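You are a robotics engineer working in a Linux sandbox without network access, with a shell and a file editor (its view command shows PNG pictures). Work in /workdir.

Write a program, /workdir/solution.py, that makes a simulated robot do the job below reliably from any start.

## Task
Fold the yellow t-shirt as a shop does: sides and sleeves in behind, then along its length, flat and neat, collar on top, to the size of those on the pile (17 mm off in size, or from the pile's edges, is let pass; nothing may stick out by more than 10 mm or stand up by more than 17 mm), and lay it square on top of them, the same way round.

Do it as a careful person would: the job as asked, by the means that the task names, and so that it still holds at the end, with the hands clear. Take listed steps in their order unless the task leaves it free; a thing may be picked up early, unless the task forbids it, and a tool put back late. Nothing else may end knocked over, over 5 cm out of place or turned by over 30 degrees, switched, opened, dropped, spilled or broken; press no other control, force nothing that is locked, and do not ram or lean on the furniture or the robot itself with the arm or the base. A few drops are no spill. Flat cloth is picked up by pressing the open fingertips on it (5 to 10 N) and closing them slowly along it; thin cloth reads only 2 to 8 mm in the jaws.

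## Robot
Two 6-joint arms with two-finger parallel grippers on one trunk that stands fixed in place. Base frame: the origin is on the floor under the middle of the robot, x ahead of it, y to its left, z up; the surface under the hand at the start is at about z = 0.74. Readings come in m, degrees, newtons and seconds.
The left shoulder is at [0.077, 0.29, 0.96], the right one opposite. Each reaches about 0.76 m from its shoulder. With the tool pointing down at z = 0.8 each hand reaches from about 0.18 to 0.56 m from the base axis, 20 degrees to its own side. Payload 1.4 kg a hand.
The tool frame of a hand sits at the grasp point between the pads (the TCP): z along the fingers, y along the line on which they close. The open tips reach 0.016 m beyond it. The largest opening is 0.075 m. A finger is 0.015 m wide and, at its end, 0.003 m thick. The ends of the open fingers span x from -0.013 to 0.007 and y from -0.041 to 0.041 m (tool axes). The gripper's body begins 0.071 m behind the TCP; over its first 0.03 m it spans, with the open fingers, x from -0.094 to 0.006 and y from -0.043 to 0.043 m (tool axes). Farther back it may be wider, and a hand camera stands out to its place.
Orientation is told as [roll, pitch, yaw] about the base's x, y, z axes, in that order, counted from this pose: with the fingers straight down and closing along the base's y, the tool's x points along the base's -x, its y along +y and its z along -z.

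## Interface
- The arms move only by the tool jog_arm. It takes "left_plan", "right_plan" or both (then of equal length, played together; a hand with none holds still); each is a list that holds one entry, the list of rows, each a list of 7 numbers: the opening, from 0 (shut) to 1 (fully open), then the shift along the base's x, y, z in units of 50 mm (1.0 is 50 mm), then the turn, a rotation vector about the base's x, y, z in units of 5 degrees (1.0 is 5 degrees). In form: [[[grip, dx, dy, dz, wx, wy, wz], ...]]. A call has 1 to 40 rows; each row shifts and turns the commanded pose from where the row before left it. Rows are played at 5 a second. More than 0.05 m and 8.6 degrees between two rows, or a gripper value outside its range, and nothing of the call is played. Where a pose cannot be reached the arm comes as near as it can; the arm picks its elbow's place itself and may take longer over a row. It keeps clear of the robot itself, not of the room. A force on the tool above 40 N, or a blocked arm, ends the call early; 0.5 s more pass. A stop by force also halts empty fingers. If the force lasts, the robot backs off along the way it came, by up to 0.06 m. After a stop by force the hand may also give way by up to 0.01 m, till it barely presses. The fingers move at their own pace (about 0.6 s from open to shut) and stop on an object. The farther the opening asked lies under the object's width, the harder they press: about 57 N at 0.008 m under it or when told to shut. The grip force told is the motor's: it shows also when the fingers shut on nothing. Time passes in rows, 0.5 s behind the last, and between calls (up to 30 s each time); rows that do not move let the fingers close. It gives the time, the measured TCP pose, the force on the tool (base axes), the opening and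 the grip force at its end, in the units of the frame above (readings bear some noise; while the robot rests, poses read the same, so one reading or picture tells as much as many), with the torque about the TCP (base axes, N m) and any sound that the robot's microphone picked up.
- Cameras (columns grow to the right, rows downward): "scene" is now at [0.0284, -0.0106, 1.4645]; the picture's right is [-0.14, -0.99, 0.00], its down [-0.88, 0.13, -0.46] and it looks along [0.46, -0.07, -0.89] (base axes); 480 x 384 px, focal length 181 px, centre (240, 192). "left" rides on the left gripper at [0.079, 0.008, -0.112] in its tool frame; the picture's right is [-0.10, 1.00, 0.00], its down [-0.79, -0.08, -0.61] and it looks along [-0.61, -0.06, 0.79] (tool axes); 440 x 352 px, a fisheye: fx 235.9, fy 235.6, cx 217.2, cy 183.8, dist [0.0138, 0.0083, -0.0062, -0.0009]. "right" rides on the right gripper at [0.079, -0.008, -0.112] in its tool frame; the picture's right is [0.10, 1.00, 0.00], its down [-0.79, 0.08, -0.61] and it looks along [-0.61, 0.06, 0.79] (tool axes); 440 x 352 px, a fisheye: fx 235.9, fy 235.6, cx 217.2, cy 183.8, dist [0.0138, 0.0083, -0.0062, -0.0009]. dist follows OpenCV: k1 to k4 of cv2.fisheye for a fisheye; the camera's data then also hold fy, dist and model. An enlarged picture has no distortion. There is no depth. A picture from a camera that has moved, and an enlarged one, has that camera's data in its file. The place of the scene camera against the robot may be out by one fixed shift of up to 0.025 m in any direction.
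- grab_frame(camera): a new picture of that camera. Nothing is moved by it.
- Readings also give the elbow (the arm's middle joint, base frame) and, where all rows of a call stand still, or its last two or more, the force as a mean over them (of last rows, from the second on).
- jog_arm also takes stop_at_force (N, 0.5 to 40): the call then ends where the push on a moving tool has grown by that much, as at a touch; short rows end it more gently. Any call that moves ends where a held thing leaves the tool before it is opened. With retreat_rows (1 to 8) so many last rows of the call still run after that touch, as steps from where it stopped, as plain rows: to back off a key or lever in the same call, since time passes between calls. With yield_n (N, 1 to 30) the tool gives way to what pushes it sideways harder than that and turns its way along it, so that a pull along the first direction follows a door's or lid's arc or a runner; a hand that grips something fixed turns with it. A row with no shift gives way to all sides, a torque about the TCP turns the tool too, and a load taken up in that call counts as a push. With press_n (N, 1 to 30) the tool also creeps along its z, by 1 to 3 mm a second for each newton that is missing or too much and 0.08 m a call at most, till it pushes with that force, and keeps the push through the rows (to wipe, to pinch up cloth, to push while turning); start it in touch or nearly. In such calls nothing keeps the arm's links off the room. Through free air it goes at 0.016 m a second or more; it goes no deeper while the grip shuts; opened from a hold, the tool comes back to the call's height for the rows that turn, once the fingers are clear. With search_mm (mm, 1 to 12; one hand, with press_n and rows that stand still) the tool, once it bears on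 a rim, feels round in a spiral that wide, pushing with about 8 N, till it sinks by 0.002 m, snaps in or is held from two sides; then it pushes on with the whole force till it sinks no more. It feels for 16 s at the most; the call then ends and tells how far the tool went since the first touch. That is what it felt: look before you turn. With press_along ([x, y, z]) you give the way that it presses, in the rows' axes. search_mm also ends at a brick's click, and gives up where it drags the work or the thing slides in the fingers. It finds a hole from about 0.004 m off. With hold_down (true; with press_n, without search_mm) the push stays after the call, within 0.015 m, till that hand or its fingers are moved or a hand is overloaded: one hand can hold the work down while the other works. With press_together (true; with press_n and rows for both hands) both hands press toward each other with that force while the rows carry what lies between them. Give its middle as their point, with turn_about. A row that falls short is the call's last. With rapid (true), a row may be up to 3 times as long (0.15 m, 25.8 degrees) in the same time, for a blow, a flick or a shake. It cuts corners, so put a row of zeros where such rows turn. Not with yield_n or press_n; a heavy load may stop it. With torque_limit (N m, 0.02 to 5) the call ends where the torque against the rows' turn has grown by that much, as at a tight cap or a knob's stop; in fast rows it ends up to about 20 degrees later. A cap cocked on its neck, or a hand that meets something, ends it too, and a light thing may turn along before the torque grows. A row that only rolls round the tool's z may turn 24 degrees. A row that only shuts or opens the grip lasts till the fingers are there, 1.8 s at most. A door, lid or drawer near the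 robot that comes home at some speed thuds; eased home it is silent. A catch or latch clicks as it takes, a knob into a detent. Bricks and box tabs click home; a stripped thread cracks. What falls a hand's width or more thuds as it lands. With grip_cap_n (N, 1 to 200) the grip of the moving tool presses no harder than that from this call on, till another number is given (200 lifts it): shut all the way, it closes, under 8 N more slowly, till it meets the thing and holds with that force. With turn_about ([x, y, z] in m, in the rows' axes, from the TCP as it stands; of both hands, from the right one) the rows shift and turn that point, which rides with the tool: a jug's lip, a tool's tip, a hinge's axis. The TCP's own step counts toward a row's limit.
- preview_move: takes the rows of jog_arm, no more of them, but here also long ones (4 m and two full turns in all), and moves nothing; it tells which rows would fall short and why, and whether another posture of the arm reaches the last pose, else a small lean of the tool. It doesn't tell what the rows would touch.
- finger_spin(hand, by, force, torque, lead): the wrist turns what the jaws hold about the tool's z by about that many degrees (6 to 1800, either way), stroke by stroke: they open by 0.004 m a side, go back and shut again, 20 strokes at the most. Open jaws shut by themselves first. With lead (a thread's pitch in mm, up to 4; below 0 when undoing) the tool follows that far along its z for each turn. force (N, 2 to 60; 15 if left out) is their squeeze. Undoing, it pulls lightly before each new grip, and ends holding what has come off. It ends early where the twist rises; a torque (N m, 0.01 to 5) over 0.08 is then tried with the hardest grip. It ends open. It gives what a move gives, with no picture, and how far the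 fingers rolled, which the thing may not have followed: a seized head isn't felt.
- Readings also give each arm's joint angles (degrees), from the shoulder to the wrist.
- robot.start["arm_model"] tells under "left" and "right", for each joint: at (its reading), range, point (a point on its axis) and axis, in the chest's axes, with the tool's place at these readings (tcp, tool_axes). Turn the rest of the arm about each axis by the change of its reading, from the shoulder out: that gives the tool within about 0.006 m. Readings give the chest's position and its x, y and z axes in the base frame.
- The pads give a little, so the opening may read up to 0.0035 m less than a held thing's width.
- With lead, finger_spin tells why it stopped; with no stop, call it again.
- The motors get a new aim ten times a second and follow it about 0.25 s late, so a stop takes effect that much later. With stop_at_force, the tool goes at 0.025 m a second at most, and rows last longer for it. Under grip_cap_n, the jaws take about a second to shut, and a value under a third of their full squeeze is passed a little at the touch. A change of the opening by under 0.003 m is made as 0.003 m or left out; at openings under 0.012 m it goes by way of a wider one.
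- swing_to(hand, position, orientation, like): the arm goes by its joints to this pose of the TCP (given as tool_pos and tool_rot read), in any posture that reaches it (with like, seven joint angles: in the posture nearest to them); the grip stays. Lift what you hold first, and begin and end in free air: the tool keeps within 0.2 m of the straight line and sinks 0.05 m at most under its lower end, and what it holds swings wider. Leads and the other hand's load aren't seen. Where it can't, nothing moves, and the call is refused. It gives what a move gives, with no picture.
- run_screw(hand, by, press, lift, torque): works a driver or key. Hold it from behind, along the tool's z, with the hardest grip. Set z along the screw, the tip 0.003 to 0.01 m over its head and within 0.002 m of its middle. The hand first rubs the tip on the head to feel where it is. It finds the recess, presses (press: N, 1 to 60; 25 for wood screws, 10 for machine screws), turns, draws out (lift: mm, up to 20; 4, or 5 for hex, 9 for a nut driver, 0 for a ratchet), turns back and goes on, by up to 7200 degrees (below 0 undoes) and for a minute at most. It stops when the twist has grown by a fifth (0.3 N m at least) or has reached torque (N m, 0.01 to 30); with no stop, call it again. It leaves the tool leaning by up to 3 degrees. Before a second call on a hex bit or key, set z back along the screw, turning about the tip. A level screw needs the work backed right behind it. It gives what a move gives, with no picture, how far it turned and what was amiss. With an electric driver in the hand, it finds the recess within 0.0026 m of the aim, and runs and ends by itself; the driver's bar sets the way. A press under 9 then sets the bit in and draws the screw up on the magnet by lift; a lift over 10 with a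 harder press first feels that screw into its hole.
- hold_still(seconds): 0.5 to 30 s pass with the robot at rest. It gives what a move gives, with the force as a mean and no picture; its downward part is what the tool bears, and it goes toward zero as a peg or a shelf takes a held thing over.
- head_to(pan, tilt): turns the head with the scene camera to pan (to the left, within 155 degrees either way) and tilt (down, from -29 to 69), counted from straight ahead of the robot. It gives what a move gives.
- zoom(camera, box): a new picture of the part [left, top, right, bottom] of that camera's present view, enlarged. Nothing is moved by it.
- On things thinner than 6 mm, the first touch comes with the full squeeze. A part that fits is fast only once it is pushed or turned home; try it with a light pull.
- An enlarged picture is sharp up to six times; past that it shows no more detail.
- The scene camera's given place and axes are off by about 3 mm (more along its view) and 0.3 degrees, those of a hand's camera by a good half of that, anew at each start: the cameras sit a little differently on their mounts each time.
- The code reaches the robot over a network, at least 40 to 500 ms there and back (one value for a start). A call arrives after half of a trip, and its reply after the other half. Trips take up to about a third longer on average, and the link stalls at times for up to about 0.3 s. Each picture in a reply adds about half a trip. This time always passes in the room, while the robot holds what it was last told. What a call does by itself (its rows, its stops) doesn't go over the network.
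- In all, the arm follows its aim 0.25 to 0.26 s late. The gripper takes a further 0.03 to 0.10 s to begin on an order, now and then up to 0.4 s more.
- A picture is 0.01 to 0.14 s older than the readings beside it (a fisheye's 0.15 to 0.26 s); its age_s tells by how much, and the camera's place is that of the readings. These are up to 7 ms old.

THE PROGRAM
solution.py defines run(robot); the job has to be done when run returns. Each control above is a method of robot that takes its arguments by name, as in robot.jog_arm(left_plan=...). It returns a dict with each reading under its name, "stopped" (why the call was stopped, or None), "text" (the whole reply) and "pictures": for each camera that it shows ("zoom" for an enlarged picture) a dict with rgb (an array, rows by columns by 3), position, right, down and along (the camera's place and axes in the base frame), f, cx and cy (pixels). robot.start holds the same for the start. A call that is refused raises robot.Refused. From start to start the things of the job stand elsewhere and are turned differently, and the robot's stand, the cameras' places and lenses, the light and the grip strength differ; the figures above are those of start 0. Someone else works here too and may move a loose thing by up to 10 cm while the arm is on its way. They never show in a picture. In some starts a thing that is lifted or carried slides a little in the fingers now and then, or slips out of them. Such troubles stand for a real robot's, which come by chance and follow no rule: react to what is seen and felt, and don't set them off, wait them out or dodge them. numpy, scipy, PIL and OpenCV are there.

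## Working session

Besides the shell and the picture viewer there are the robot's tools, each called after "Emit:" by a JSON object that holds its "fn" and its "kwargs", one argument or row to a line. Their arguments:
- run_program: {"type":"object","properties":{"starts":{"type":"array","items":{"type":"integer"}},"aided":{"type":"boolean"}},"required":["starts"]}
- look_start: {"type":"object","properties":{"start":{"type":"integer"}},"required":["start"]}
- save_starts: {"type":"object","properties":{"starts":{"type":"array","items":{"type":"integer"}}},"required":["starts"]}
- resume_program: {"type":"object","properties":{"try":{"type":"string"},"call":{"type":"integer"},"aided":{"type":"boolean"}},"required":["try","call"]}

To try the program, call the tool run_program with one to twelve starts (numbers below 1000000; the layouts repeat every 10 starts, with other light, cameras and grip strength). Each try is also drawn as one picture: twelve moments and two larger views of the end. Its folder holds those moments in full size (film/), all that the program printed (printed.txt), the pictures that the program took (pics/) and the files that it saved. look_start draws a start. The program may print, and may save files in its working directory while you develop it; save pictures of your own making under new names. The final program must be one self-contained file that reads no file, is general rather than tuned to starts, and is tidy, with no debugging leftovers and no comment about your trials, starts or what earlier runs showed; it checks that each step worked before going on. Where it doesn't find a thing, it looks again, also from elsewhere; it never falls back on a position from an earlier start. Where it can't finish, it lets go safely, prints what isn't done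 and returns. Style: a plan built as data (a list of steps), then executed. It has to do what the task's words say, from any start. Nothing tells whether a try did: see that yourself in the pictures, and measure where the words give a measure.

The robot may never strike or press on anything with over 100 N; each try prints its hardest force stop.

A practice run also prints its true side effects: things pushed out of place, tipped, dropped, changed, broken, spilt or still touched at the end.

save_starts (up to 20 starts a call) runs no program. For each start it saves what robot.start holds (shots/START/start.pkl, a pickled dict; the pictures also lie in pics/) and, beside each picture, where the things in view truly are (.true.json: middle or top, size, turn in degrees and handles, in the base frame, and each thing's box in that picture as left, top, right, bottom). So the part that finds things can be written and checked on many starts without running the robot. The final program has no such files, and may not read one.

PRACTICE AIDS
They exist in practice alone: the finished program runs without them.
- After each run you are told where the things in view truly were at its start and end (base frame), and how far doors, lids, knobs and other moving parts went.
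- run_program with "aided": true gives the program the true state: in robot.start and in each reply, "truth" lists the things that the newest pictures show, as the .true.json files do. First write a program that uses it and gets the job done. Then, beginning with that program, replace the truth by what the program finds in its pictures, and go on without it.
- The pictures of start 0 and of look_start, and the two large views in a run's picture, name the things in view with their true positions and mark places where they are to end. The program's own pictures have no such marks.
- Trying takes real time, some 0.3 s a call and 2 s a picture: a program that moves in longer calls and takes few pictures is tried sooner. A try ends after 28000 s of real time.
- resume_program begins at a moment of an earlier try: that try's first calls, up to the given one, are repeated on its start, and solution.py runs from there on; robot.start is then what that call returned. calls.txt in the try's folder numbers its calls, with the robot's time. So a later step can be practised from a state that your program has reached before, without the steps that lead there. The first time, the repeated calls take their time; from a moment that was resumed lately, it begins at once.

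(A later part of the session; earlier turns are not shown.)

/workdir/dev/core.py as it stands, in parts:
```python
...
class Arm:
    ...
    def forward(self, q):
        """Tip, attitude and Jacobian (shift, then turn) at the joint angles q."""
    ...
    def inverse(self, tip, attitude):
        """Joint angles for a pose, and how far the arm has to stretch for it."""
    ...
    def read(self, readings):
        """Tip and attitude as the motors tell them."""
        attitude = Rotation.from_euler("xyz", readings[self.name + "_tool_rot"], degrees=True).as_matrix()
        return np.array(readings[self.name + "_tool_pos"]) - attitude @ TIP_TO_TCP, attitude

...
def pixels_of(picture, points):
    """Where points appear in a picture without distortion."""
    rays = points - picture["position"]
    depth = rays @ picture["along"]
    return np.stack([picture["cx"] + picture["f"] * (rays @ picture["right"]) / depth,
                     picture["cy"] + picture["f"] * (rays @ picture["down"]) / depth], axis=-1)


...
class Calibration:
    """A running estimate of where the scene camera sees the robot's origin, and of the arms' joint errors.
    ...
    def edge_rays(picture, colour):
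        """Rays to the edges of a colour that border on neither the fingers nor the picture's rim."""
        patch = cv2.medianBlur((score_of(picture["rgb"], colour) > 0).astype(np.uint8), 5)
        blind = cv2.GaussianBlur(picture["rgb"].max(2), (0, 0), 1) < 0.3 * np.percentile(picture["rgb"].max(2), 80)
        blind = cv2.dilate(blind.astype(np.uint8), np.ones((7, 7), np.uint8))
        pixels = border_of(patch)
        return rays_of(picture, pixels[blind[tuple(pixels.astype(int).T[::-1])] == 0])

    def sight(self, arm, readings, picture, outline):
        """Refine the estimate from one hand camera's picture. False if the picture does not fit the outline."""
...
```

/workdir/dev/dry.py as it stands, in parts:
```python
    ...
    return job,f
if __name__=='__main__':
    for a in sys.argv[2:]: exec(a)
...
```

Emit:
{"fn": "run_program", "kwargs": {
  "starts": [1000,1001,1002,1003,1004,1005,1006,1007,1008,1009],
  "aided": true
}}

```text
start 1000: the program ran to its end; ended at 190 s after 88 calls; force stops 0; side effects: none; picture: runs/027_start1000/film.png
truly, at the start (base frame, m): yellow t-shirt middle [0.549, -0.022, 0.742], its own corners (two of the hem, then the upper outer ends) [[0.32, -0.191, 0.742], [0.316, 0.142, 0.742], [0.661, 0.232, 0.743], [0.667, -0.273, 0.743]], the middle of its top edge [0.752, -0.019, 0.742], 100% lying open; folded green t-shirt middle [0.484, -0.418, 0.78], turned -74.0 degrees; folded blue t-shirt middle [0.493, -0.406, 0.759], turned -76.0 degrees; linen board middle [0.487, -0.412, 0.744], turned -75.0 degrees
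truly, at the end (base frame, m): yellow t-shirt middle [0.448, -0.42, 0.804], its own corners (two of the hem, then the upper outer ends) [[0.54, -0.328, 0.801], [0.566, -0.443, 0.796], [0.513, -0.444, 0.8], [0.475, -0.357, 0.803]], the middle of its top edge [0.539, -0.373, 0.795], 27% lying open; folded green t-shirt middle [0.478, -0.414, 0.78], turned -70.0 degrees; folded blue t-shirt middle [0.487, -0.404, 0.759], turned -73.0 degrees; linen board middle [0.482, -0.407, 0.744], turned -72.0 degrees

start 1001: the program ran to its end; ended at 153 s after 79 calls; force stops 0; side effects: shirt board was pushed out of place; shirt is still touched; picture: runs/027_start1001/film.png
truly, at the start (base frame, m): yellow t-shirt middle [0.525, 0.045, 0.742], its own corners (two of the hem, then the upper outer ends) [[0.255, -0.048, 0.742], [0.351, 0.271, 0.742], [0.707, 0.254, 0.743], [0.563, -0.229, 0.743]], the middle of its top edge [0.719, -0.013, 0.742], 100% lying open; folded green t-shirt middle [0.436, -0.369, 0.78], turned -77.0 degrees; folded blue t-shirt middle [0.446, -0.356, 0.759], turned -79.0 degrees; linen board middle [0.44, -0.363, 0.744], turned -78.0 degrees
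truly, at the end (base frame, m): yellow t-shirt middle [0.393, -0.212, 0.806], its own corners (two of the hem, then the upper outer ends) [[0.512, -0.157, 0.801], [0.506, -0.285, 0.8], [0.448, -0.253, 0.815], [0.429, -0.159, 0.808]], the middle of its top edge [0.486, -0.184, 0.798], 27% lying open; folded green t-shirt middle [0.419, -0.219, 0.78], turned -89.0 degrees; folded blue t-shirt middle [0.429, -0.216, 0.759], turned -92.0 degrees; linen board middle [0.424, -0.215, 0.744], turned -90.0 degrees
TROUBLE 9 a move ended early (out of reach)

start 1002: the program ran to its end; ended at 176 s after 88 calls; force stops 0; side effects: none; picture: runs/027_start1002/film.png
truly, at the start (base frame, m): yellow t-shirt middle [0.525, 0.061, 0.742], its own corners (two of the hem, then the upper outer ends) [[0.25, -0.014, 0.742], [0.366, 0.298, 0.742], [0.721, 0.257, 0.743], [0.544, -0.216, 0.743]], the middle of its top edge [0.715, -0.01, 0.742], 100% lying open
truly, at the end (base frame, m): yellow t-shirt middle [0.5, -0.42, 0.804], its own corners (two of the hem, then the upper outer ends) [[0.559, -0.325, 0.809], [0.609, -0.446, 0.795], [0.548, -0.418, 0.796], [0.528, -0.344, 0.804]], the middle of its top edge [0.597, -0.377, 0.793], 27% lying open; folded green t-shirt middle [0.508, -0.42, 0.78], turned -66.0 degrees; folded blue t-shirt middle [0.516, -0.413, 0.759], turned -69.0 degrees; linen board middle [0.511, -0.414, 0.744], turned -68.0 degrees

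start 1003: the program ran to its end; ended at 182 s after 83 calls; force stops 0; side effects: shirt board was pushed out of place; picture: runs/027_start1003/film.png
truly, at the start (base frame, m): yellow t-shirt middle [0.497, 0.124, 0.742], its own corners (two of the hem, then the upper outer ends) [[0.274, -0.055, 0.742], [0.257, 0.278, 0.742], [0.599, 0.381, 0.743], [0.625, -0.123, 0.743]], the middle of its top edge [0.7, 0.134, 0.742], 100% lying open; folded green t-shirt middle [0.451, -0.359, 0.78], turned -102.0 degrees; folded blue t-shirt middle [0.46, -0.36, 0.759], turned -105.0 degrees; linen board middle [0.457, -0.355, 0.744], turned -104.0 degrees
truly, at the end (base frame, m): yellow t-shirt middle [0.396, -0.186, 0.792], its own corners (two of the hem, then the upper outer ends) [[0.507, -0.148, 0.798], [0.5, -0.241, 0.796], [0.445, -0.232, 0.8], [0.441, -0.135, 0.803]], the middle of its top edge [0.499, -0.183, 0.794], 24% lying open; folded green t-shirt middle [0.466, -0.225, 0.78], turned -90.0 degrees; folded blue t-shirt middle [0.476, -0.222, 0.759], turned -93.0 degrees; linen board middle [0.471, -0.22, 0.744], turned -91.0 degrees
TROUBLE 9 a move ended early (out of reach)

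start 1004: the program ran to its end; ended at 168 s after 77 calls; force stops 0; side effects: shirt board was pushed out of place; picture: runs/027_start1004/film.png
truly, at the start (base frame, m): yellow t-shirt middle [0.497, 0.01, 0.742], its own corners (two of the hem, then the upper outer ends) [[0.29, -0.186, 0.742], [0.245, 0.144, 0.742], [0.577, 0.275, 0.743], [0.645, -0.225, 0.743]], the middle of its top edge [0.698, 0.037, 0.742], 100% lying open; folded green t-shirt middle [0.469, -0.4, 0.78], turned -98.0 degrees; folded blue t-shirt middle [0.479, -0.404, 0.759], turned -100.0 degrees; linen board middle [0.475, -0.396, 0.744], turned -99.0 degrees
truly, at the end (base frame, m): yellow t-shirt middle [0.402, 0.137, 0.753], its own corners (two of the hem, then the upper outer ends) [[0.285, 0.172, 0.742], [0.289, 0.105, 0.744], [0.367, 0.097, 0.751], [0.369, 0.183, 0.754]], the middle of its top edge [0.31, 0.144, 0.742], 26% lying open; folded green t-shirt middle [0.483, -0.213, 0.78], turned -90.0 degrees; folded blue t-shirt middle [0.493, -0.21, 0.759], turned -92.0 degrees; linen board middle [0.489, -0.208, 0.744], turned -91.0 degrees
TROUBLE 9 the left hand does not find the shirt where it was seen

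start 1005: the program ran to its end; ended at 80 s after 41 calls; force stops 0; side effects: shirt is still touched; picture: runs/027_start1005/film.png
truly, at the start (base frame, m): yellow t-shirt middle [0.465, 0.051, 0.742], its own corners (two of the hem, then the upper outer ends) [[0.186, -0.008, 0.742], [0.32, 0.296, 0.742], [0.671, 0.235, 0.743], [0.468, -0.227, 0.743]], the middle of its top edge [0.65, -0.031, 0.742], 100% lying open; folded green t-shirt middle [0.433, -0.383, 0.78], turned -89.0 degrees; folded blue t-shirt middle [0.443, -0.379, 0.759], turned -91.0 degrees; linen board middle [0.438, -0.378, 0.744], turned -90.0 degrees
truly, at the end (base frame, m): yellow t-shirt middle [0.438, 0.114, 0.745], its own corners (two of the hem, then the upper outer ends) [[0.643, -0.064, 0.742], [0.497, -0.093, 0.756], [0.321, 0.219, 0.761], [0.568, 0.292, 0.742]], the middle of its top edge [0.344, 0.289, 0.742], 75% lying open; folded blue t-shirt middle [0.443, -0.379, 0.759], turned -91.0 degrees; linen board middle [0.438, -0.378, 0.744], turned -90.0 degrees; folded green t-shirt middle [0.433, -0.383, 0.78], turned -89.0 degrees
TROUBLE 4 the right hand caught no cloth

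start 1006: the program ran to its end; ended at 100 s after 50 calls; force stops 0; side effects: none; picture: runs/027_start1006/film.png
truly, at the start (base frame, m): yellow t-shirt middle [0.473, 0.041, 0.742], its own corners (two of the hem, then the upper outer ends) [[0.267, -0.157, 0.742], [0.22, 0.173, 0.742], [0.551, 0.307, 0.743], [0.622, -0.193, 0.743]], the middle of its top edge [0.674, 0.069, 0.742], 100% lying open; folded green t-shirt middle [0.513, -0.392, 0.78], turned -93.0 degrees; folded blue t-shirt middle [0.523, -0.392, 0.759], turned -96.0 degrees; linen board middle [0.518, -0.388, 0.744], turned -94.0 degrees
truly, at the end (base frame, m): yellow t-shirt middle [0.416, 0.005, 0.748], its own corners (two of the hem, then the upper outer ends) [[0.634, 0.014, 0.764], [0.637, 0.004, 0.749], [0.284, -0.036, 0.759], [0.282, 0.046, 0.76]], the middle of its top edge [0.219, 0.007, 0.743], 49% lying open; folded blue t-shirt middle [0.523, -0.392, 0.759], turned -96.0 degrees; folded green t-shirt middle [0.513, -0.392, 0.78], turned -93.0 degrees; linen board middle [0.518, -0.388, 0.744], turned -94.0 degrees
TROUBLE 6 the left hand does not find the shirt where it was seen

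start 1007: the program ran to its end; ended at 92 s after 50 calls; force stops 0; side effects: none; picture: runs/027_start1007/film.png
truly, at the start (base frame, m): yellow t-shirt middle [0.481, 0.055, 0.742], its own corners (two of the hem, then the upper outer ends) [[0.239, -0.095, 0.742], [0.262, 0.237, 0.742], [0.613, 0.298, 0.743], [0.578, -0.205, 0.743]], the middle of its top edge [0.683, 0.041, 0.742], 100% lying open; folded green t-shirt middle [0.473, -0.439, 0.78], turned -120.0 degrees; folded blue t-shirt middle [0.482, -0.436, 0.759], turned -122.0 degrees; linen board middle [0.48, -0.438, 0.744], turned -121.0 degrees
truly, at the end (base frame, m): yellow t-shirt middle [0.399, 0.007, 0.748], its own corners (two of the hem, then the upper outer ends) [[0.615, -0.003, 0.758], [0.62, 0.022, 0.749], [0.274, -0.037, 0.75], [0.268, 0.042, 0.761]], the middle of its top edge [0.202, 0.006, 0.742], 48% lying open; folded blue t-shirt middle [0.482, -0.436, 0.759], turned -122.0 degrees; folded green t-shirt middle [0.473, -0.439, 0.78], turned -120.0 degrees; linen board middle [0.48, -0.438, 0.744], turned -121.0 degrees
TROUBLE 6 the left hand does not find the shirt where it was seen

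start 1008: the program ran to its end; ended at 70 s after 41 calls; force stops 0; side effects: shirt is still touched; picture: runs/027_start1008/film.png
truly, at the start (base frame, m): yellow t-shirt middle [0.513, 0.041, 0.742], its own corners (two of the hem, then the upper outer ends) [[0.239, -0.039, 0.742], [0.35, 0.275, 0.742], [0.705, 0.241, 0.743], [0.537, -0.235, 0.743]], the middle of its top edge [0.704, -0.026, 0.742], 100% lying open; folded green t-shirt middle [0.412, -0.434, 0.78], turned -89.0 degrees; folded blue t-shirt middle [0.422, -0.43, 0.759], turned -92.0 degrees; linen board middle [0.417, -0.429, 0.744], turned -91.0 degrees
truly, at the end (base frame, m): yellow t-shirt middle [0.44, 0.102, 0.745], its own corners (two of the hem, then the upper outer ends) [[0.636, -0.081, 0.742], [0.491, -0.112, 0.755], [0.325, 0.203, 0.76], [0.585, 0.283, 0.742]], the middle of its top edge [0.348, 0.278, 0.742], 75% lying open; folded blue t-shirt middle [0.422, -0.43, 0.759], turned -92.0 degrees; linen board middle [0.417, -0.429, 0.744], turned -91.0 degrees; folded green t-shirt middle [0.412, -0.434, 0.78], turned -89.0 degrees
TROUBLE 4 the right hand caught no cloth

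start 1009: the program ran to its end; ended at 88 s after 50 calls; force stops 0; side effects: none; picture: runs/027_start1009/film.png
truly, at the start (base frame, m): yellow t-shirt middle [0.549, 0.052, 0.742], its own corners (two of the hem, then the upper outer ends) [[0.401, -0.193, 0.742], [0.27, 0.113, 0.742], [0.555, 0.329, 0.743], [0.753, -0.135, 0.743]], the middle of its top edge [0.735, 0.132, 0.742], 100% lying open; folded green t-shirt middle [0.514, -0.449, 0.78], turned -63.0 degrees; folded blue t-shirt middle [0.52, -0.444, 0.759], turned -65.0 degrees
truly, at the end (base frame, m): yellow t-shirt middle [0.424, 0.01, 0.747], its own corners (two of the hem, then the upper outer ends) [[0.649, 0.007, 0.758], [0.644, -0.006, 0.75], [0.289, -0.039, 0.753], [0.295, 0.061, 0.761]], the middle of its top edge [0.232, 0.019, 0.746], 50% lying open; folded blue t-shirt middle [0.52, -0.444, 0.759], turned -65.0 degrees; folded green t-shirt middle [0.514, -0.449, 0.78], turned -63.0 degrees; linen board middle [0.516, -0.442, 0.744], turned -64.0 degrees
TROUBLE 6 the left hand does not find the shirt where it was seen
```

```bash
cd /workdir; for s in 1005 1008 1006; do echo == $s; grep -E "shirt c|sight|TROUB|TRUTH" runs/027_start$s/log.txt | cut -c1-150; done; python dev/fitview.py c=5 s=0.5 w=.6 h=.56 'runs/027_start100?/state_3.pkl'
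```

```text
== 1005
    6 shirt c=[454.1  43.4] h=-23.8 ax=-23.8  W=333 L=452 res=0.6 out=3.2 in=-1.8 top 0.748
   10 sight l True [1.  2.5] innov [ 2.3 -9.6  1.8 -2.6 -0.7  2.1] sd [4.5 2.6 2.5 0.9 0.9 1. ]
   11 sight r True [1.  2.2] innov [  0.2 -13.   -0.6  -2.1  -0.6  -1.5] sd [1.1 1.2 1.9 0.8 1.1 0.4]
   15 shirt c=[464.9  73.5] h=91.6 ax=91.6  W=333 L=452 res=8.7 out=27.9 in=-44.0 top 0.765
   17 sight r True [1.  0.4] innov [ 1.5 -1.3 -0.5  0.1 -0.2  0.2] sd [1.1 1.2 2.7 1.1 0.9 0.5]
   18 sight l True [1.  2.1] innov [-5.   0.3  2.4 -0.1 -0.2 -0.4] sd [1.5 1.3 1.6 0.8 0.8 0.5]
   24 shirt c=[441.8  54.9] h=87.3 ax=87.3 left=[ 36.6 106.3] W=240 L=452 res=5.6 out=27.1 in=-27.8 top 0.772
   26 sight l True [1.  1.2] innov [-3.4 -2.1  0.4  0.4 -0.   0.1] sd [1.4 1.2 1.7 0.9 0.7 0.5]
   27 sight r True [1.  0.2] innov [ 0.1 -0.1  0.9  0.1 -0.4  0. ] sd [1.  1.2 2.8 1.  0.6 0.5]
   31 shirt c=[396.2  75.9] h=109.5 ax=109.5 left=[60.2 98.5] W=247 L=452 res=1.9 out=5.0 in=-10.2 top 0.772
   33 sight r True [1.  1.8] innov [-1.8  3.1 -2.7 -0.1 -0.3 -0.4] sd [1.  1.1 2.  0.8 0.6 0.4]
   34 sight l True [0.8 1.6] innov [-1.7 -0.2 -0.3 -0.4  0.9 -0.3] sd [1.5 1.1 1.6 0.7 0.7 0.5]
TROUBLE the right hand caught no cloth
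== 1008
    6 shirt c=[517.6  28.4] h=-19.3 ax=-19.3  W=333 L=452 res=0.7 out=3.2 in=-1.9 top 0.748
   10 sight l True [1.  1.9] innov [ 13.7 -13.7   8.3  -1.1  -2.3  -0.6] sd [4.3 3.1 2.5 0.7 1.  1. ]
   11 sight r True [1.  2.4] innov [  6.9 -13.6  -1.2  -1.8  -1.   -1.4] sd [1.8 1.5 3.1 1.5 1.2 0.6]
   15 shirt c=[459.6  57.6] h=88.1 ax=88.1  W=333 L=452 res=10.5 out=19.8 in=-36.1 top 0.768
   17 sight r True [1.  1.4] innov [-1.4 -3.2 -1.3 -0.1  0.9 -0.7] sd [1.2 1.2 2.7 1.4 1.  0.5]
   18 sight l True [1.  5.3] innov [-1.9 -7.2  3.  -0.4 -0.4 -1.3] sd [1.6 1.2 1.8 0.8 0.8 0.5]
   24 shirt c=[438.1  49. ] h=86.1 ax=86.1 left=[ 27.7 107.6] W=236 L=452 res=7.6 out=39.8 in=-33.1 top 0.77
   26 sight l True [1. 2.] innov [-2.5 -4.2  1.9  0.4  0.1  0.2] sd [1.4 1.4 1.7 0.9 0.7 0.5]
   27 sight r True [1.  0.1] innov [ 0.6  0.6  0.2  0.1  0.  -0.1] sd [1.1 1.3 2.9 1.2 0.8 0.6]
   31 shirt c=[408.6  60.8] h=108.5 ax=108.5 left=[70.  94.6] W=249 L=452 res=2.0 out=3.4 in=-10.9 top 0.769
   33 sight r True [1.  1.8] innov [-2.8  3.7 -0.  -0.5  0.3 -0.4] sd [1.1 1.2 2.3 0.9 0.6 0.5]
   34 sight l True [0.9 4.2] innov [-4.2  0.8 -2.9 -0.3  0.3 -0.9] sd [1.5 1.2 1.4 0.8 0.7 0.5]
TROUBLE the right hand caught no cloth
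== 1006
    6 shirt c=[476.8  54.8] h=8.3 ax=8.3  W=333 L=452 res=0.7 out=2.4 in=-2.1 top 0.748
   10 sight l True [0.9 5.5] innov [13.  11.8  2.2 -1.1 -2.3 -3.8] sd [1.9 1.4 2.1 1.1 1.  0.5]
   11 sight r True [1. 1.] innov [ 8.4 -2.7  0.8 -0.3 -1.9  0.3] sd [1.4 2.4 3.7 1.4 1.  0.8]
   15 shirt c=[473.2  72.3] h=94.0 ax=94.0  W=333 L=452 res=1.5 out=2.6 in=-6.8 top 0.748
   17 sight r True [1.  0.9] innov [ 2.8  0.4 -0.5 -0.1 -0.4  0.7] sd [1.1 1.1 2.6 1.3 0.9 0.5]
   18 sight l True [1.  1.2] innov [ 2.2 -2.7  0.4  0.6 -0.7 -0.6] sd [1.4 1.3 1.6 0.7 0.9 0.5]
   24 shirt c=[459.7  69.8] h=94.4 ax=94.4 left=[74.2 92.7] W=250 L=452 res=1.0 out=2.4 in=-4.8 top 0.769
   26 sight l True [0.9 8.2] innov [-1.7 -0.7  2.4 -0.9 -2.3  0.1] sd [1.3 1.1 1.7 0.8 0.6 0.5]
   27 sight r True [1.  1.1] innov [ 0.8  1.7  2.4  0.2 -0.5 -0.2] sd [1.1 1.1 2.5 1.  0.7 0.5]
   31 shirt c=[348.1  66.3] h=89.8 ax=89.8 left=[75.6 93.1] W=251 L=452 res=1.0 out=2.0 in=-4.9 top 0.769
   33 sight r True [0.9 2.7] innov [-1.3  4.5 -0.7 -0.1 -0.4 -0.5] sd [1.1 1.  2.3 1.  0.6 0.5]
   34 sight l True [0.9 2.5] innov [-3.8 -0.9  0.3  0.8  0.4  0.2] sd [1.2 1.3 1.5 0.7 0.8 0.6]
   40 shirt c=[377.1  67. ] h=89.4 ax=89.7 left=[ 91.2 110.1] right=[60.9 75.8] W=170 L=452 res=1.8 out=4.5 in=-16.3 top 0.775
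TRUTH hemspread=9 neck-hem lateral=130 along=-400 sides=[181. 424. 143. 423.] top=0.775
   42 sight l True [0.6 5.4] innov [-1.2 -4.4  3.8 -0.6 -0.3  0.6] sd [1.1 1.4 1.5 0.8 0.7 0.6]
   43 sight r True [1.  1.2] innov [-2.5  0.2 -0.6 -0.4  0.1  0.5] sd [0.9 0.9 1.9 0.7 0.8 0.5]
   47 shirt c=[437.6  18.1] h=179.4 ax=180.3 left=[69.8 92.1] right=[79.1 87.3] W=165 L=452 res=1.4 out=2.5 in=-7.5 top 0.776
   49 sight l False [ 0.4 35.9]
TROUBLE the left hand does not find the shirt where it was seen
(560, 1500, 3)
```

View /workdir/dev/m.png

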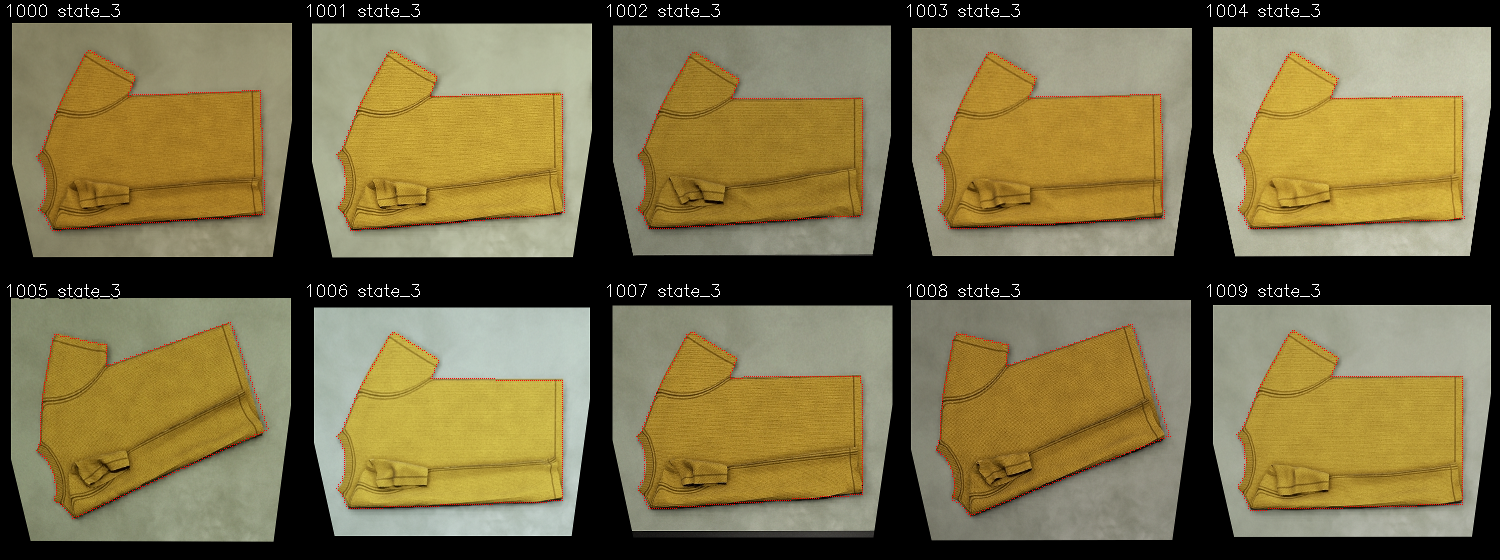

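```bash
cd /workdir; python dev/fitview.py c=4 s=0.6 w=.6 h=.6 'runs/027_start100[58]/state_[12].pkl'; cp dev/m.png dev/m1.png; python dev/fitview.py c=8 s=0.8 w=.24 h=.5 m=0 'runs/027_start100?/state_5.pkl'
```

```text
(361, 1440, 3)
(400, 1536, 3)
```

View /workdir/dev/m1.png

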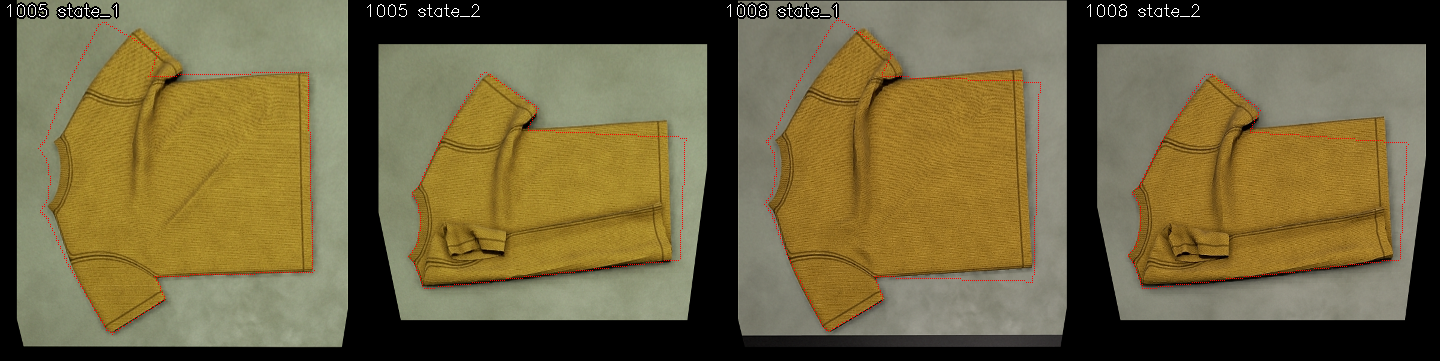

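View /workdir/dev/m.png

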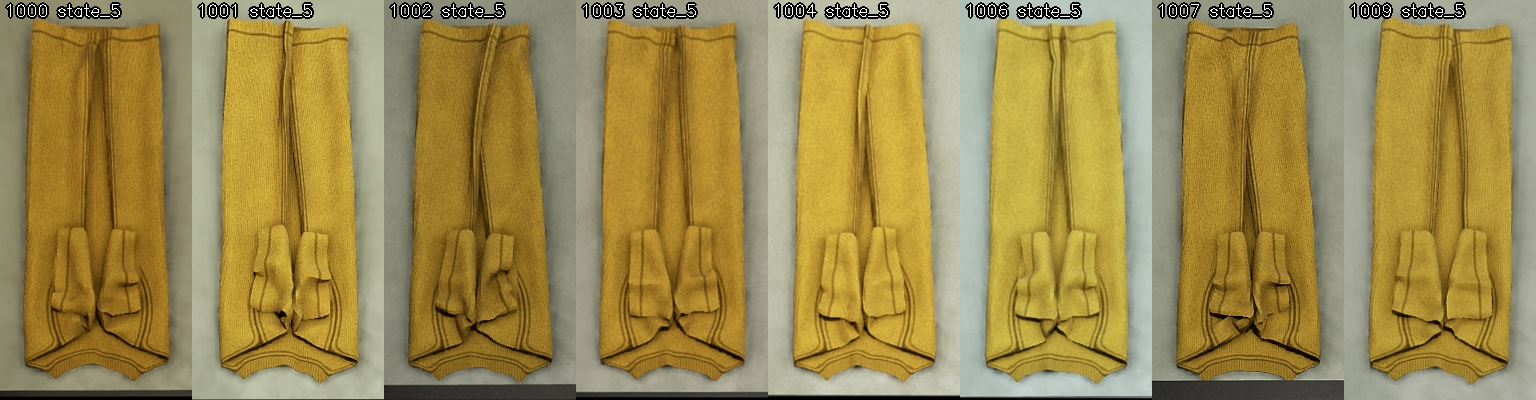

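```bash
cd /workdir; for s in 1000 1001 1002 1003 1004; do echo == $s; sed -n '/## 5/,$p' runs/027_start$s/log.txt | grep -E "shirt c|pile c|False|TROUB|TRUTH|out of reach|pinch" | cut -c1-250; done;  python dev/ortho.py c=5 s=0.95 g=0 'runs/027_start100[0-4]/s6_*zoom.pkl' 'runs/027_start100[0-4]/s7_*zoom.pkl' 'runs/027_start100[0-3]/s9l_*zoom.pkl' 'runs/027_start100[02]/s9_*zoom.pkl' 'runs/027_start100[02]/s10_*zoom.pkl'
```

```text
== 1000
   47 shirt c=[405.5   1.7] h=179.1 ax=180.2 left=[75.5 95.7] right=[85.6 88.2] W=173 L=452 res=2.0 out=3.2 in=-11.4 top 0.771
   51 pinch      t=102 w=562 l p=[598  61 744] o=[-45  33  -8] err=[ 6.7  5.2 -0.3] F=[ 9.  -1.3  3.4] op=2.2 gf=57
   51 pinch      t=102 w=562 r p=[593 -56 744] o=[45 33  8] err=[ 4.4 -6.3 -2.3] F=[8.6 0.7 3.9] op=3.1 gf=57
   56 shirt c=[482.8  17.8] h=184.2 ax=178.9 left=[132.5  87.3] right=[57.9 91.8] end=[220.  207.7] W=182 L=238 res=1.6 out=6.9 in=-13.6 top 0.776
TRUTH hemspread=48 neck-hem lateral=-12 along=27 sides=[218. 160. 211. 178.] top=0.776
   62 shirt c=[466.7 140. ] h=181.4 ax=177.7 left=[119.   86.2] right=[70.5 93.7] end=[219.7 208.6] W=182 L=238 res=1.3 out=5.3 in=-13.2 top 0.776
TRUTH hemspread=50 neck-hem lateral=-12 along=28 sides=[162. 211. 177. 218.] top=0.776
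   64 pile c=[ 356.7 -447.3] h=16.4 ax=17.2 left=[70.3 83.9] right=[94.8 97.5] end=[228.  229.6] W=178 L=223 res=1.6 out=4.0 in=-8.8 top 0.776
   70 pile c=[ 319.5 -220.1] h=1.9 ax=1.4 left=[74.4 85.1] right=[78.7 97.3] end=[233.8 227.3] W=176 L=221 res=1.4 out=5.8 in=-8.5 top 0.776
   72 shirt c=[466.7 140. ] h=181.3 ax=177.7 left=[118.8  86.7] right=[71.  93.2] end=[221.4 211.1] W=182 L=236 res=1.7 out=5.4 in=-12.9 top 0.776
   76 pinch      t=153 w=760 l p=[453 196 744] o=[-92  32  -9] err=[13.3 -0.7  5.9] F=[5.9 0.3 6.5] op=8.4 gf=14
   76 pinch      t=153 w=760 r p=[448  65 744] o=[88 32  9] err=[8.8 1.2 8.5] F=[6.5 1.9 6.9] op=7.7 gf=14
   83 shirt c=[ 310.7 -174.9] h=-8.1 ax=1.4 left=[ 18.2 103.1] right=[169.6 110.5] end=[200.6 235.7] W=208 L=234 res=5.1 out=18.7 in=-22.1 top 0.828
TRUTH hemspread=125 neck-hem lateral=-13 along=-10 sides=[207. 176. 193. 182.] top=0.828
   88 shirt c=[ 335.3 -452.3] h=18.5 ax=22.0 left=[64.3 99.4] right=[117.6 100.8] end=[215.  233.6] W=196 L=228 res=3.0 out=8.7 in=-10.8 top 0.828
TRUTH hemspread=118 neck-hem lateral=-15 along=-11 sides=[202. 175. 193. 175.] top=0.828
== 1001
   47 shirt c=[429.6  -6.9] h=177.9 ax=180.5 left=[65.2 97.4] right=[85.9 79.1] W=164 L=452 res=1.6 out=2.8 in=-10.7 top 0.777
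   51 pinch      t=95 w=532 l p=[626  48 744] o=[-45  33  -8] err=[3.9 4.  0.8] F=[-8.   2.3  6.6] op=3.0 gf=53
   51 pinch      t=95 w=532 r p=[616 -59 744] o=[45 33  8] err=[-2.8 -5.4 -9.7] F=[-0.8 -0.4  7. ] op=2.4 gf=40
   56 shirt c=[504.2   5.3] h=186.0 ax=174.3 left=[131.5  75. ] right=[  7.4 128.8] end=[233.6 190.4] W=189 L=240 res=2.9 out=5.2 in=-27.3 top 0.777
TRUTH hemspread=36 neck-hem lateral=-42 along=34 sides=[148. 206. 162. 231.] top=0.777
   62 shirt c=[477.6  92.8] h=178.7 ax=171.0 left=[80.3 52.4] right=[ 57.8 146.4] end=[229.6 204.4] W=185 L=235 res=2.4 out=12.6 in=-20.1 top 0.776
TRUTH hemspread=38 neck-hem lateral=-43 along=33 sides=[149. 208. 161. 232.] top=0.776
   64 pile c=[ 316.  -400.6] h=13.0 ax=14.3 left=[66.3 84.5] right=[97.8 96.3] end=[228.2 229.6] W=177 L=223 res=1.5 out=3.1 in=-9.0 top 0.776
   70 pile c=[ 294.4 -231.3] h=0.8 ax=2.2 left=[66.8 90.6] right=[88.  91.6] end=[231.2 229.9] W=177 L=221 res=1.4 out=5.9 in=-8.5 top 0.776
   72 shirt c=[478.2 107. ] h=180.5 ax=171.1 left=[101.8  60.6] right=[ 37.8 138.8] end=[231.  199.4] W=186 L=237 res=2.5 out=7.2 in=-23.9 top 0.776
   76 pinch      t=142 w=718 l p=[471 173 744] o=[-99  32  -9] err=[10.4 -1.   8.6] F=[ 7.6 -0.2  7.1] op=5.5 gf=39
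   76 pinch      t=142 w=718 r p=[452  56 744] o=[81 32  9] err=[8.  0.9 4.5] F=[6.9 3.6 5.8] op=8.6 gf=8
      ['right hand out of reach, approached as far as the arm can: row 4 (row 4: joint 3 at its end (1 is at the shoulder); short by 0.008 m and 0.0 degrees)']
TROUBLE a move ended early (out of reach)
== 1002
   47 shirt c=[421.4  -9. ] h=179.3 ax=181.1 left=[57.2 94.2] right=[77.9 88. ] W=160 L=452 res=1.5 out=2.9 in=-9.3 top 0.776
   51 pinch      t=92 w=518 l p=[615  44 744] o=[-44  33  -8] err=[11.7  7.3  3.9] F=[0.6 2.  7. ] op=2.4 gf=57
   51 pinch      t=92 w=518 r p=[611 -47 744] o=[46 33  8] err=[ 8.  -8.6  1.2] F=[8.  0.6 7.6] op=2.0 gf=57
   56 shirt c=[508.8  -0. ] h=177.8 ax=177.2 left=[76.7 88.5] right=[71.6 92.2] end=[228.6 229.7] W=174 L=223 res=1.6 out=9.9 in=-12.7 top 0.779
TRUTH hemspread=37 neck-hem lateral=-41 along=11 sides=[173. 207. 160. 183.] top=0.779
   62 shirt c=[488.4 124.7] h=182.2 ax=181.8 left=[72.1 88.5] right=[71.8 93.9] end=[230.  230.1] W=174 L=222 res=1.6 out=9.2 in=-11.8 top 0.779
TRUTH hemspread=38 neck-hem lateral=-40 along=11 sides=[184. 173. 208. 159.] top=0.779
   64 pile c=[ 403.1 -494.1] h=22.0 ax=21.0 left=[86.2 86.1] right=[80.1 95.7] end=[229.5 227.4] W=179 L=224 res=1.6 out=4.8 in=-8.8 top 0.779
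   70 pile c=[ 340. -227.] h=0.5 ax=1.9 left=[60.4 84.7] right=[94.  97.7] end=[228.  227.5] W=177 L=224 res=1.5 out=2.9 in=-8.9 top 0.779
   72 shirt c=[487.8 124.4] h=182.3 ax=181.9 left=[72.  87.6] right=[72.9 94.4] end=[229.5 229.3] W=174 L=223 res=1.5 out=8.6 in=-11.9 top 0.779
   76 pinch      t=145 w=739 l p=[455 183 744] o=[-88  32  -9] err=[14.9 -3.   6.8] F=[6.3 0.9 7.2] op=7.1 gf=11
   76 pinch      t=145 w=739 r p=[459  67 744] o=[92 32  9] err=[11.2  2.3  6.4] F=[6.9 3.3 6.7] op=8.2 gf=14
   83 shirt c=[ 339.8 -229.2] h=0.9 ax=-0.0 left=[45.2 96.4] right=[ 46.6 111.8] end=[229.6 220.9] W=183 L=227 res=1.9 out=16.4 in=-8.0 top 0.826
TRUTH hemspread=128 neck-hem lateral=-5 along=21 sides=[206. 148. 201. 199.] top=0.826
   88 shirt c=[ 407.  -473.1] h=25.9 ax=20.6 left=[63.8 74. ] right=[ 44.6 134.5] end=[207.  226.4] W=186 L=235 res=5.3 out=38.7 in=-16.3 top 0.832
TRUTH hemspread=131 neck-hem lateral=-3 along=15 sides=[199. 148. 201. 197.] top=0.832
== 1003
   48 shirt c=[443.1   0.5] h=179.2 ax=180.3 left=[71.4 91.2] right=[90.3 92.8] W=173 L=452 res=2.1 out=2.9 in=-12.4 top 0.769
   52 pinch      t=109 w=607 l p=[634  65 744] o=[-45  33  -8] err=[7.6 5.7 1.6] F=[ 9.4 -1.5  4.5] op=2.0 gf=58
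   52 pinch      t=109 w=607 r p=[630 -51 744] o=[45 33  8] err=[ 5.3 -5.1 -1.3] F=[ 3.4 -0.5  6.9] op=3.4 gf=58
   57 shirt c=[520.3  -6.5] h=174.1 ax=175.4 left=[79.9 92.5] right=[96.8 88.9] end=[218.4 220.1] W=180 L=233 res=1.7 out=5.0 in=-13.3 top 0.775
TRUTH hemspread=52 neck-hem lateral=-6 along=21 sides=[154. 216. 166. 216.] top=0.775
   63 shirt c=[502.2 116.3] h=175.4 ax=179.1 left=[62.2 94.2] right=[114.1  90.3] end=[215.3 223.4] W=183 L=233 res=1.6 out=5.3 in=-11.8 top 0.774
TRUTH hemspread=53 neck-hem lateral=-6 along=20 sides=[216. 156. 217. 166.] top=0.774
   65 pile c=[ 353.4 -319.1] h=-13.3 ax=-11.6 left=[56.5 83.3] right=[97.  98.4] end=[227.4 227.5] W=176 L=225 res=1.4 out=2.2 in=-9.0 top 0.774
   71 pile c=[ 361.4 -218.7] h=-0.7 ax=0.7 left=[66.5 91. ] right=[86.4 90.8] end=[231.  229.8] W=176 L=222 res=1.5 out=5.8 in=-8.7 top 0.774
   73 shirt c=[504.1 127. ] h=177.7 ax=179.1 left=[80.9 96.9] right=[93.9 87.8] end=[220.1 220.5] W=182 L=232 res=1.6 out=7.3 in=-12.5 top 0.774
   77 pinch      t=165 w=851 l p=[473 194 744] o=[-91  32 -14] err=[15.  -1.3  6.1] F=[5.9 0.7 6.7] op=8.1 gf=27
   77 pinch      t=165 w=851 r p=[468  63 744] o=[89 32 14] err=[14.1  6.3  8.5] F=[8.4 4.1 6.5] op=7.0 gf=30
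      ["left hand out of reach, approached as far as the arm can: row 11 (row 11: the arm would meet the robot's body; short by 0.005 m and 1.0 degrees)"]
TROUBLE a move ended early (out of reach)
== 1004
   47 shirt c=[426.2 -11.1] h=179.3 ax=180.8 left=[65.3 93.6] right=[80.5 86.6] W=164 L=452 res=1.7 out=4.0 in=-10.6 top 0.771
   51 pinch      t=109 w=532 l p=[620  44 744] o=[-44  33  -8] err=[6.2 6.5 0.1] F=[1.3 1.4 7.3] op=3.1 gf=58
   51 pinch      t=109 w=532 r p=[617 -58 744] o=[46 33  8] err=[ 6.4 -7.5 -3.6] F=[-7.4 -3.4  5.2] op=0.0 gf=25
   52 pinch      t=111 w=546 r p=[631 -72 773] o=[46 33 10] err=[-0.7  0.1 -4.8] F=[-3.3  0.  -1.3] op=53.4 gf=0
   53 pinch      t=115 w=577 r p=[614 -55 744] o=[46 33 10] err=[ 8.  -7.8 -4.6] F=[8.8 0.5 8.7] op=2.1 gf=28
   58 shirt c=[506.7  -8.2] h=183.6 ax=180.7 left=[94.6 76.4] right=[ 75.6 100.7] end=[222.4 215.8] W=176 L=233 res=2.2 out=7.0 in=-15.2 top 0.778
TRUTH hemspread=66 neck-hem lateral=-4 along=23 sides=[207. 140. 217. 171.] top=0.778
   64 shirt c=[492.3 117.9] h=177.0 ax=175.3 left=[95.7 86.8] right=[77.1 94.7] end=[221.5 218.4] W=180 L=232 res=2.2 out=7.0 in=-15.4 top 0.776
TRUTH hemspread=67 neck-hem lateral=-4 along=23 sides=[144. 217. 171. 206.] top=0.776
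   66 pile c=[ 351.4 -395.5] h=-7.6 ax=-7.2 left=[72.2 87.5] right=[85.8 95.3] end=[229.  226.5] W=178 L=224 res=1.5 out=4.3 in=-9.7 top 0.776
   72 pile c=[ 364.3 -224.8] h=0.3 ax=0.8 left=[71.3 89.5] right=[82.3 93.3] end=[229.6 226.9] W=177 L=224 res=1.4 out=4.2 in=-8.6 top 0.776
   74 shirt c=[492.1 117.7] h=177.2 ax=175.2 left=[95.9 86.2] right=[76.2 95.7] end=[221.6 217.6] W=180 L=232 res=2.2 out=7.1 in=-15.6 top 0.776
   76 sight l False [ 0.2 13.8]
TROUBLE the left hand does not find the shirt where it was seen
(1220, 1525, 3)
```

View /workdir/dev/m.png

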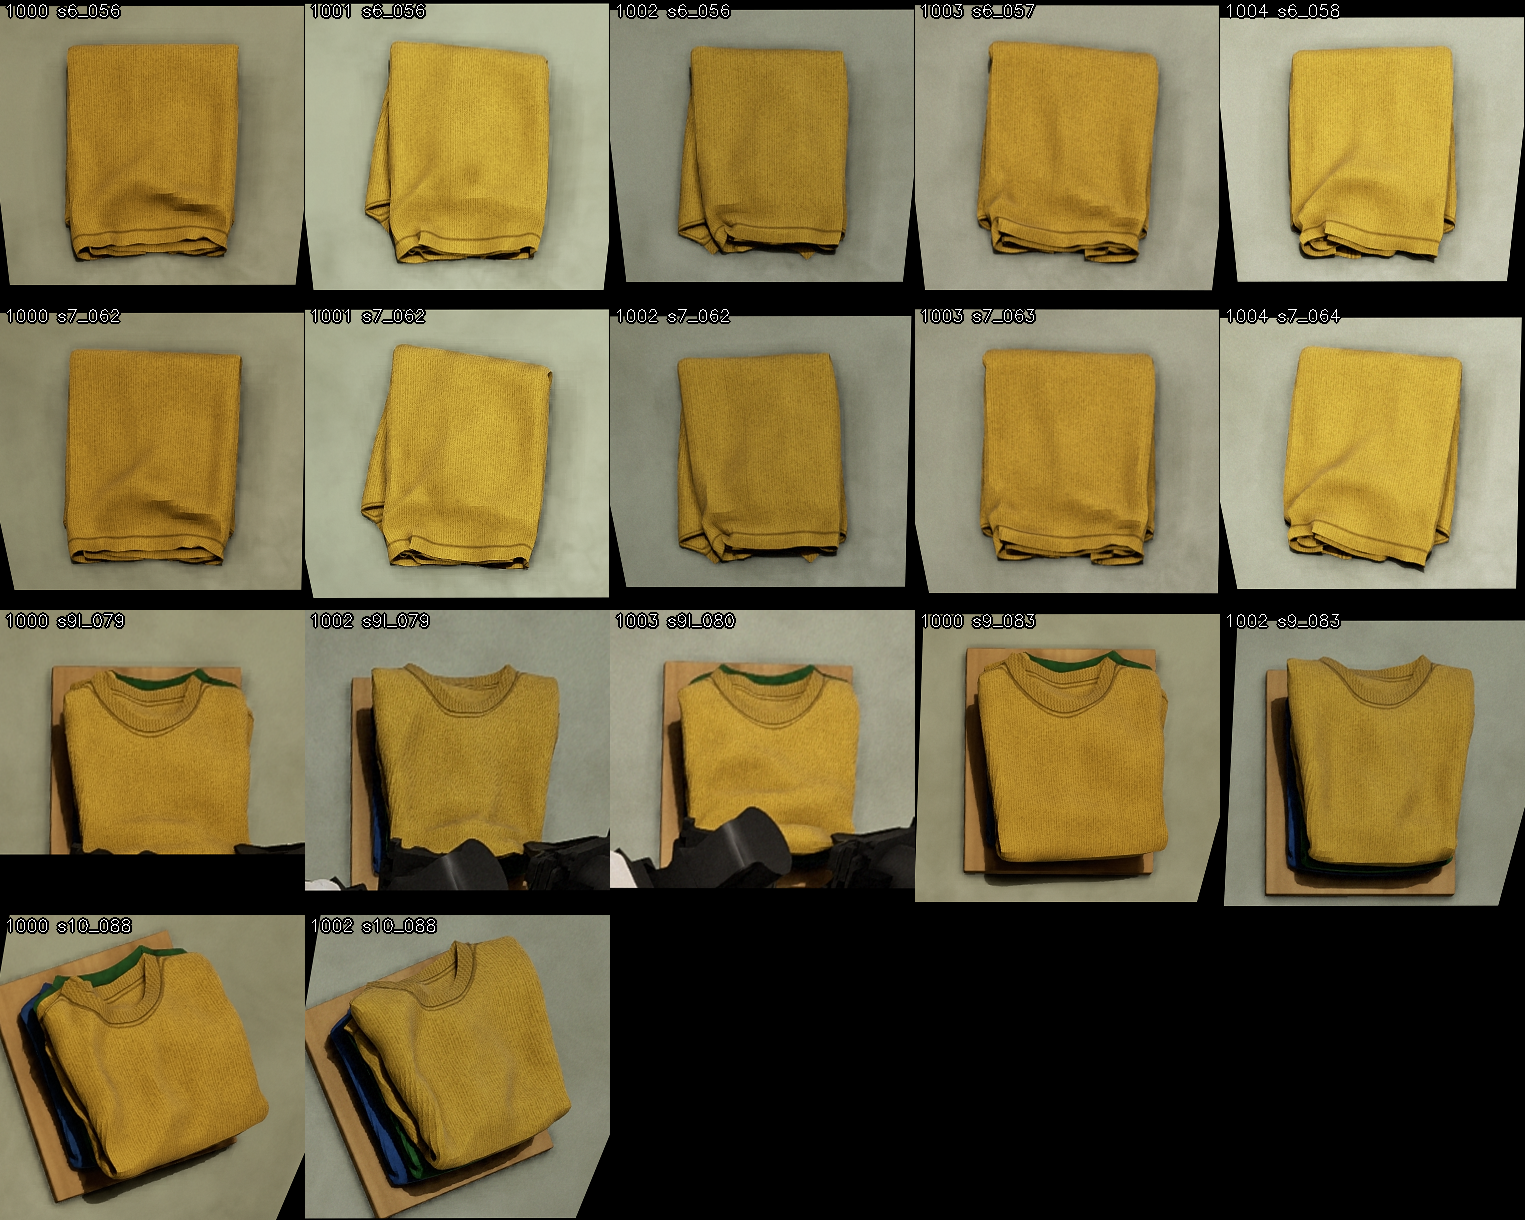

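```bash
cd /workdir; cat > dev/sightview.py <<'E'
# sightview.py run_dir/sN_call_hand.pkl ... : replays a sighting with the state saved before that step
import sys,glob,pickle,re,copy;sys.path.insert(0,'/workdir/dev')
from core import *
np.set_printoptions(precision=1,suppress=True,linewidth=200)
def load(f):
    d,n=f.rsplit('/',1);step=int(re.match(r's(\d+)',n).group(1));hand=n[:-4].split('_')[-1]
    st=pickle.load(open(f'{d}/state_{step-1}.pkl','rb'));p,_,rd=pickle.load(open(f,'rb'))
    cal=Calibration(st['cal']['arms']);cal.__dict__.update(st['cal'])
    return cal,cal.arms[hand],rd,p,st['job']['shirt'].outline
if __name__=='__main__':
  ims=[]
  for a in sys.argv[1:]:
    for f in sorted(glob.glob(a)):
        cal,arm,rd,p,O=load(f)
        tip,att=arm.read(rd);M=np.zeros((6,14));M[:2,:2]=np.eye(2);M[:,cal.JOINTS[arm.name]]=arm.forward(arm.inverse(tip,att)[0])[2];e=M@cal.state
        ok=cal.sight(arm,rd,p,O);print(f[-28:],ok,np.round(cal.fit,2))
        im=p['rgb'][...,::-1].copy()
        def proj(P,e):
            R=Rotation.from_rotvec(e[3:]).as_matrix();eye=tip+e[:3]+R@(p['position']-tip)
            L=(P-eye)@R@np.array([p['right'],p['down'],p['along']]).T
            th=np.arctan2(np.hypot(L[:,0],L[:,1]),L[:,2]);r=th*np.polyval([*p['dist'][::-1],1],th**2)
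            return (L[:,:2]/np.hypot(L[:,0],L[:,1])[:,None]*r[:,None]*[p['f'],p['fy']]+[p['cx'],p['cy']]-.5)
        P=np.c_[O.points[::4],np.full(len(O.points[::4]),O.level)]
        for q in proj(P,e): cv2.circle(im,tuple(np.round(q).astype(int)),0,(255,0,0))
        R=cal.edge_rays(p,O.colour)
        for q in proj(p['position']+R*.1,np.zeros(6))[::2]: cv2.circle(im,tuple(np.round(q).astype(int)),0,(0,0,255))
        cv2.putText(im,f[-24:-4]+' '+str(ok),(4,16),0,0.55,(255,255,255),1);ims.append(im)
  while len(ims)%min(3,len(ims)): ims.append(ims[0]*0)
  c=min(3,len(ims));cv2.imwrite('/workdir/dev/m.png',np.vstack([np.hstack(ims[i:i+c]) for i in range(0,len(ims),c)]))
E
python dev/sightview.py 'runs/027_start100[6790]/s6_*left.pkl' 'runs/027_start100[40]/s9_*left.pkl'; grep -h sight runs/027_start100?/log.txt | awk '{print $4,$5,$6,$7}' | tr -d '[]' | awk '{printf "%s ",$2}' | tr ' ' '\n' | sort | uniq -c
```

```text
27_start1000/s6_049_left.pkl True [1.  3.3]
27_start1006/s6_049_left.pkl False [ 0.4 35.9]
27_start1007/s6_049_left.pkl False [ 0.7 53.1]
27_start1009/s6_049_left.pkl False [ 0.6 51.4]
27_start1000/s9_074_left.pkl True [0.9 3.9]
27_start1004/s9_076_left.pkl False [ 0.2 13.8]
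      1 0.2
      1 0.4
      3 0.6
      2 0.7
      5 0.8
     14 0.9
    102 1.
```

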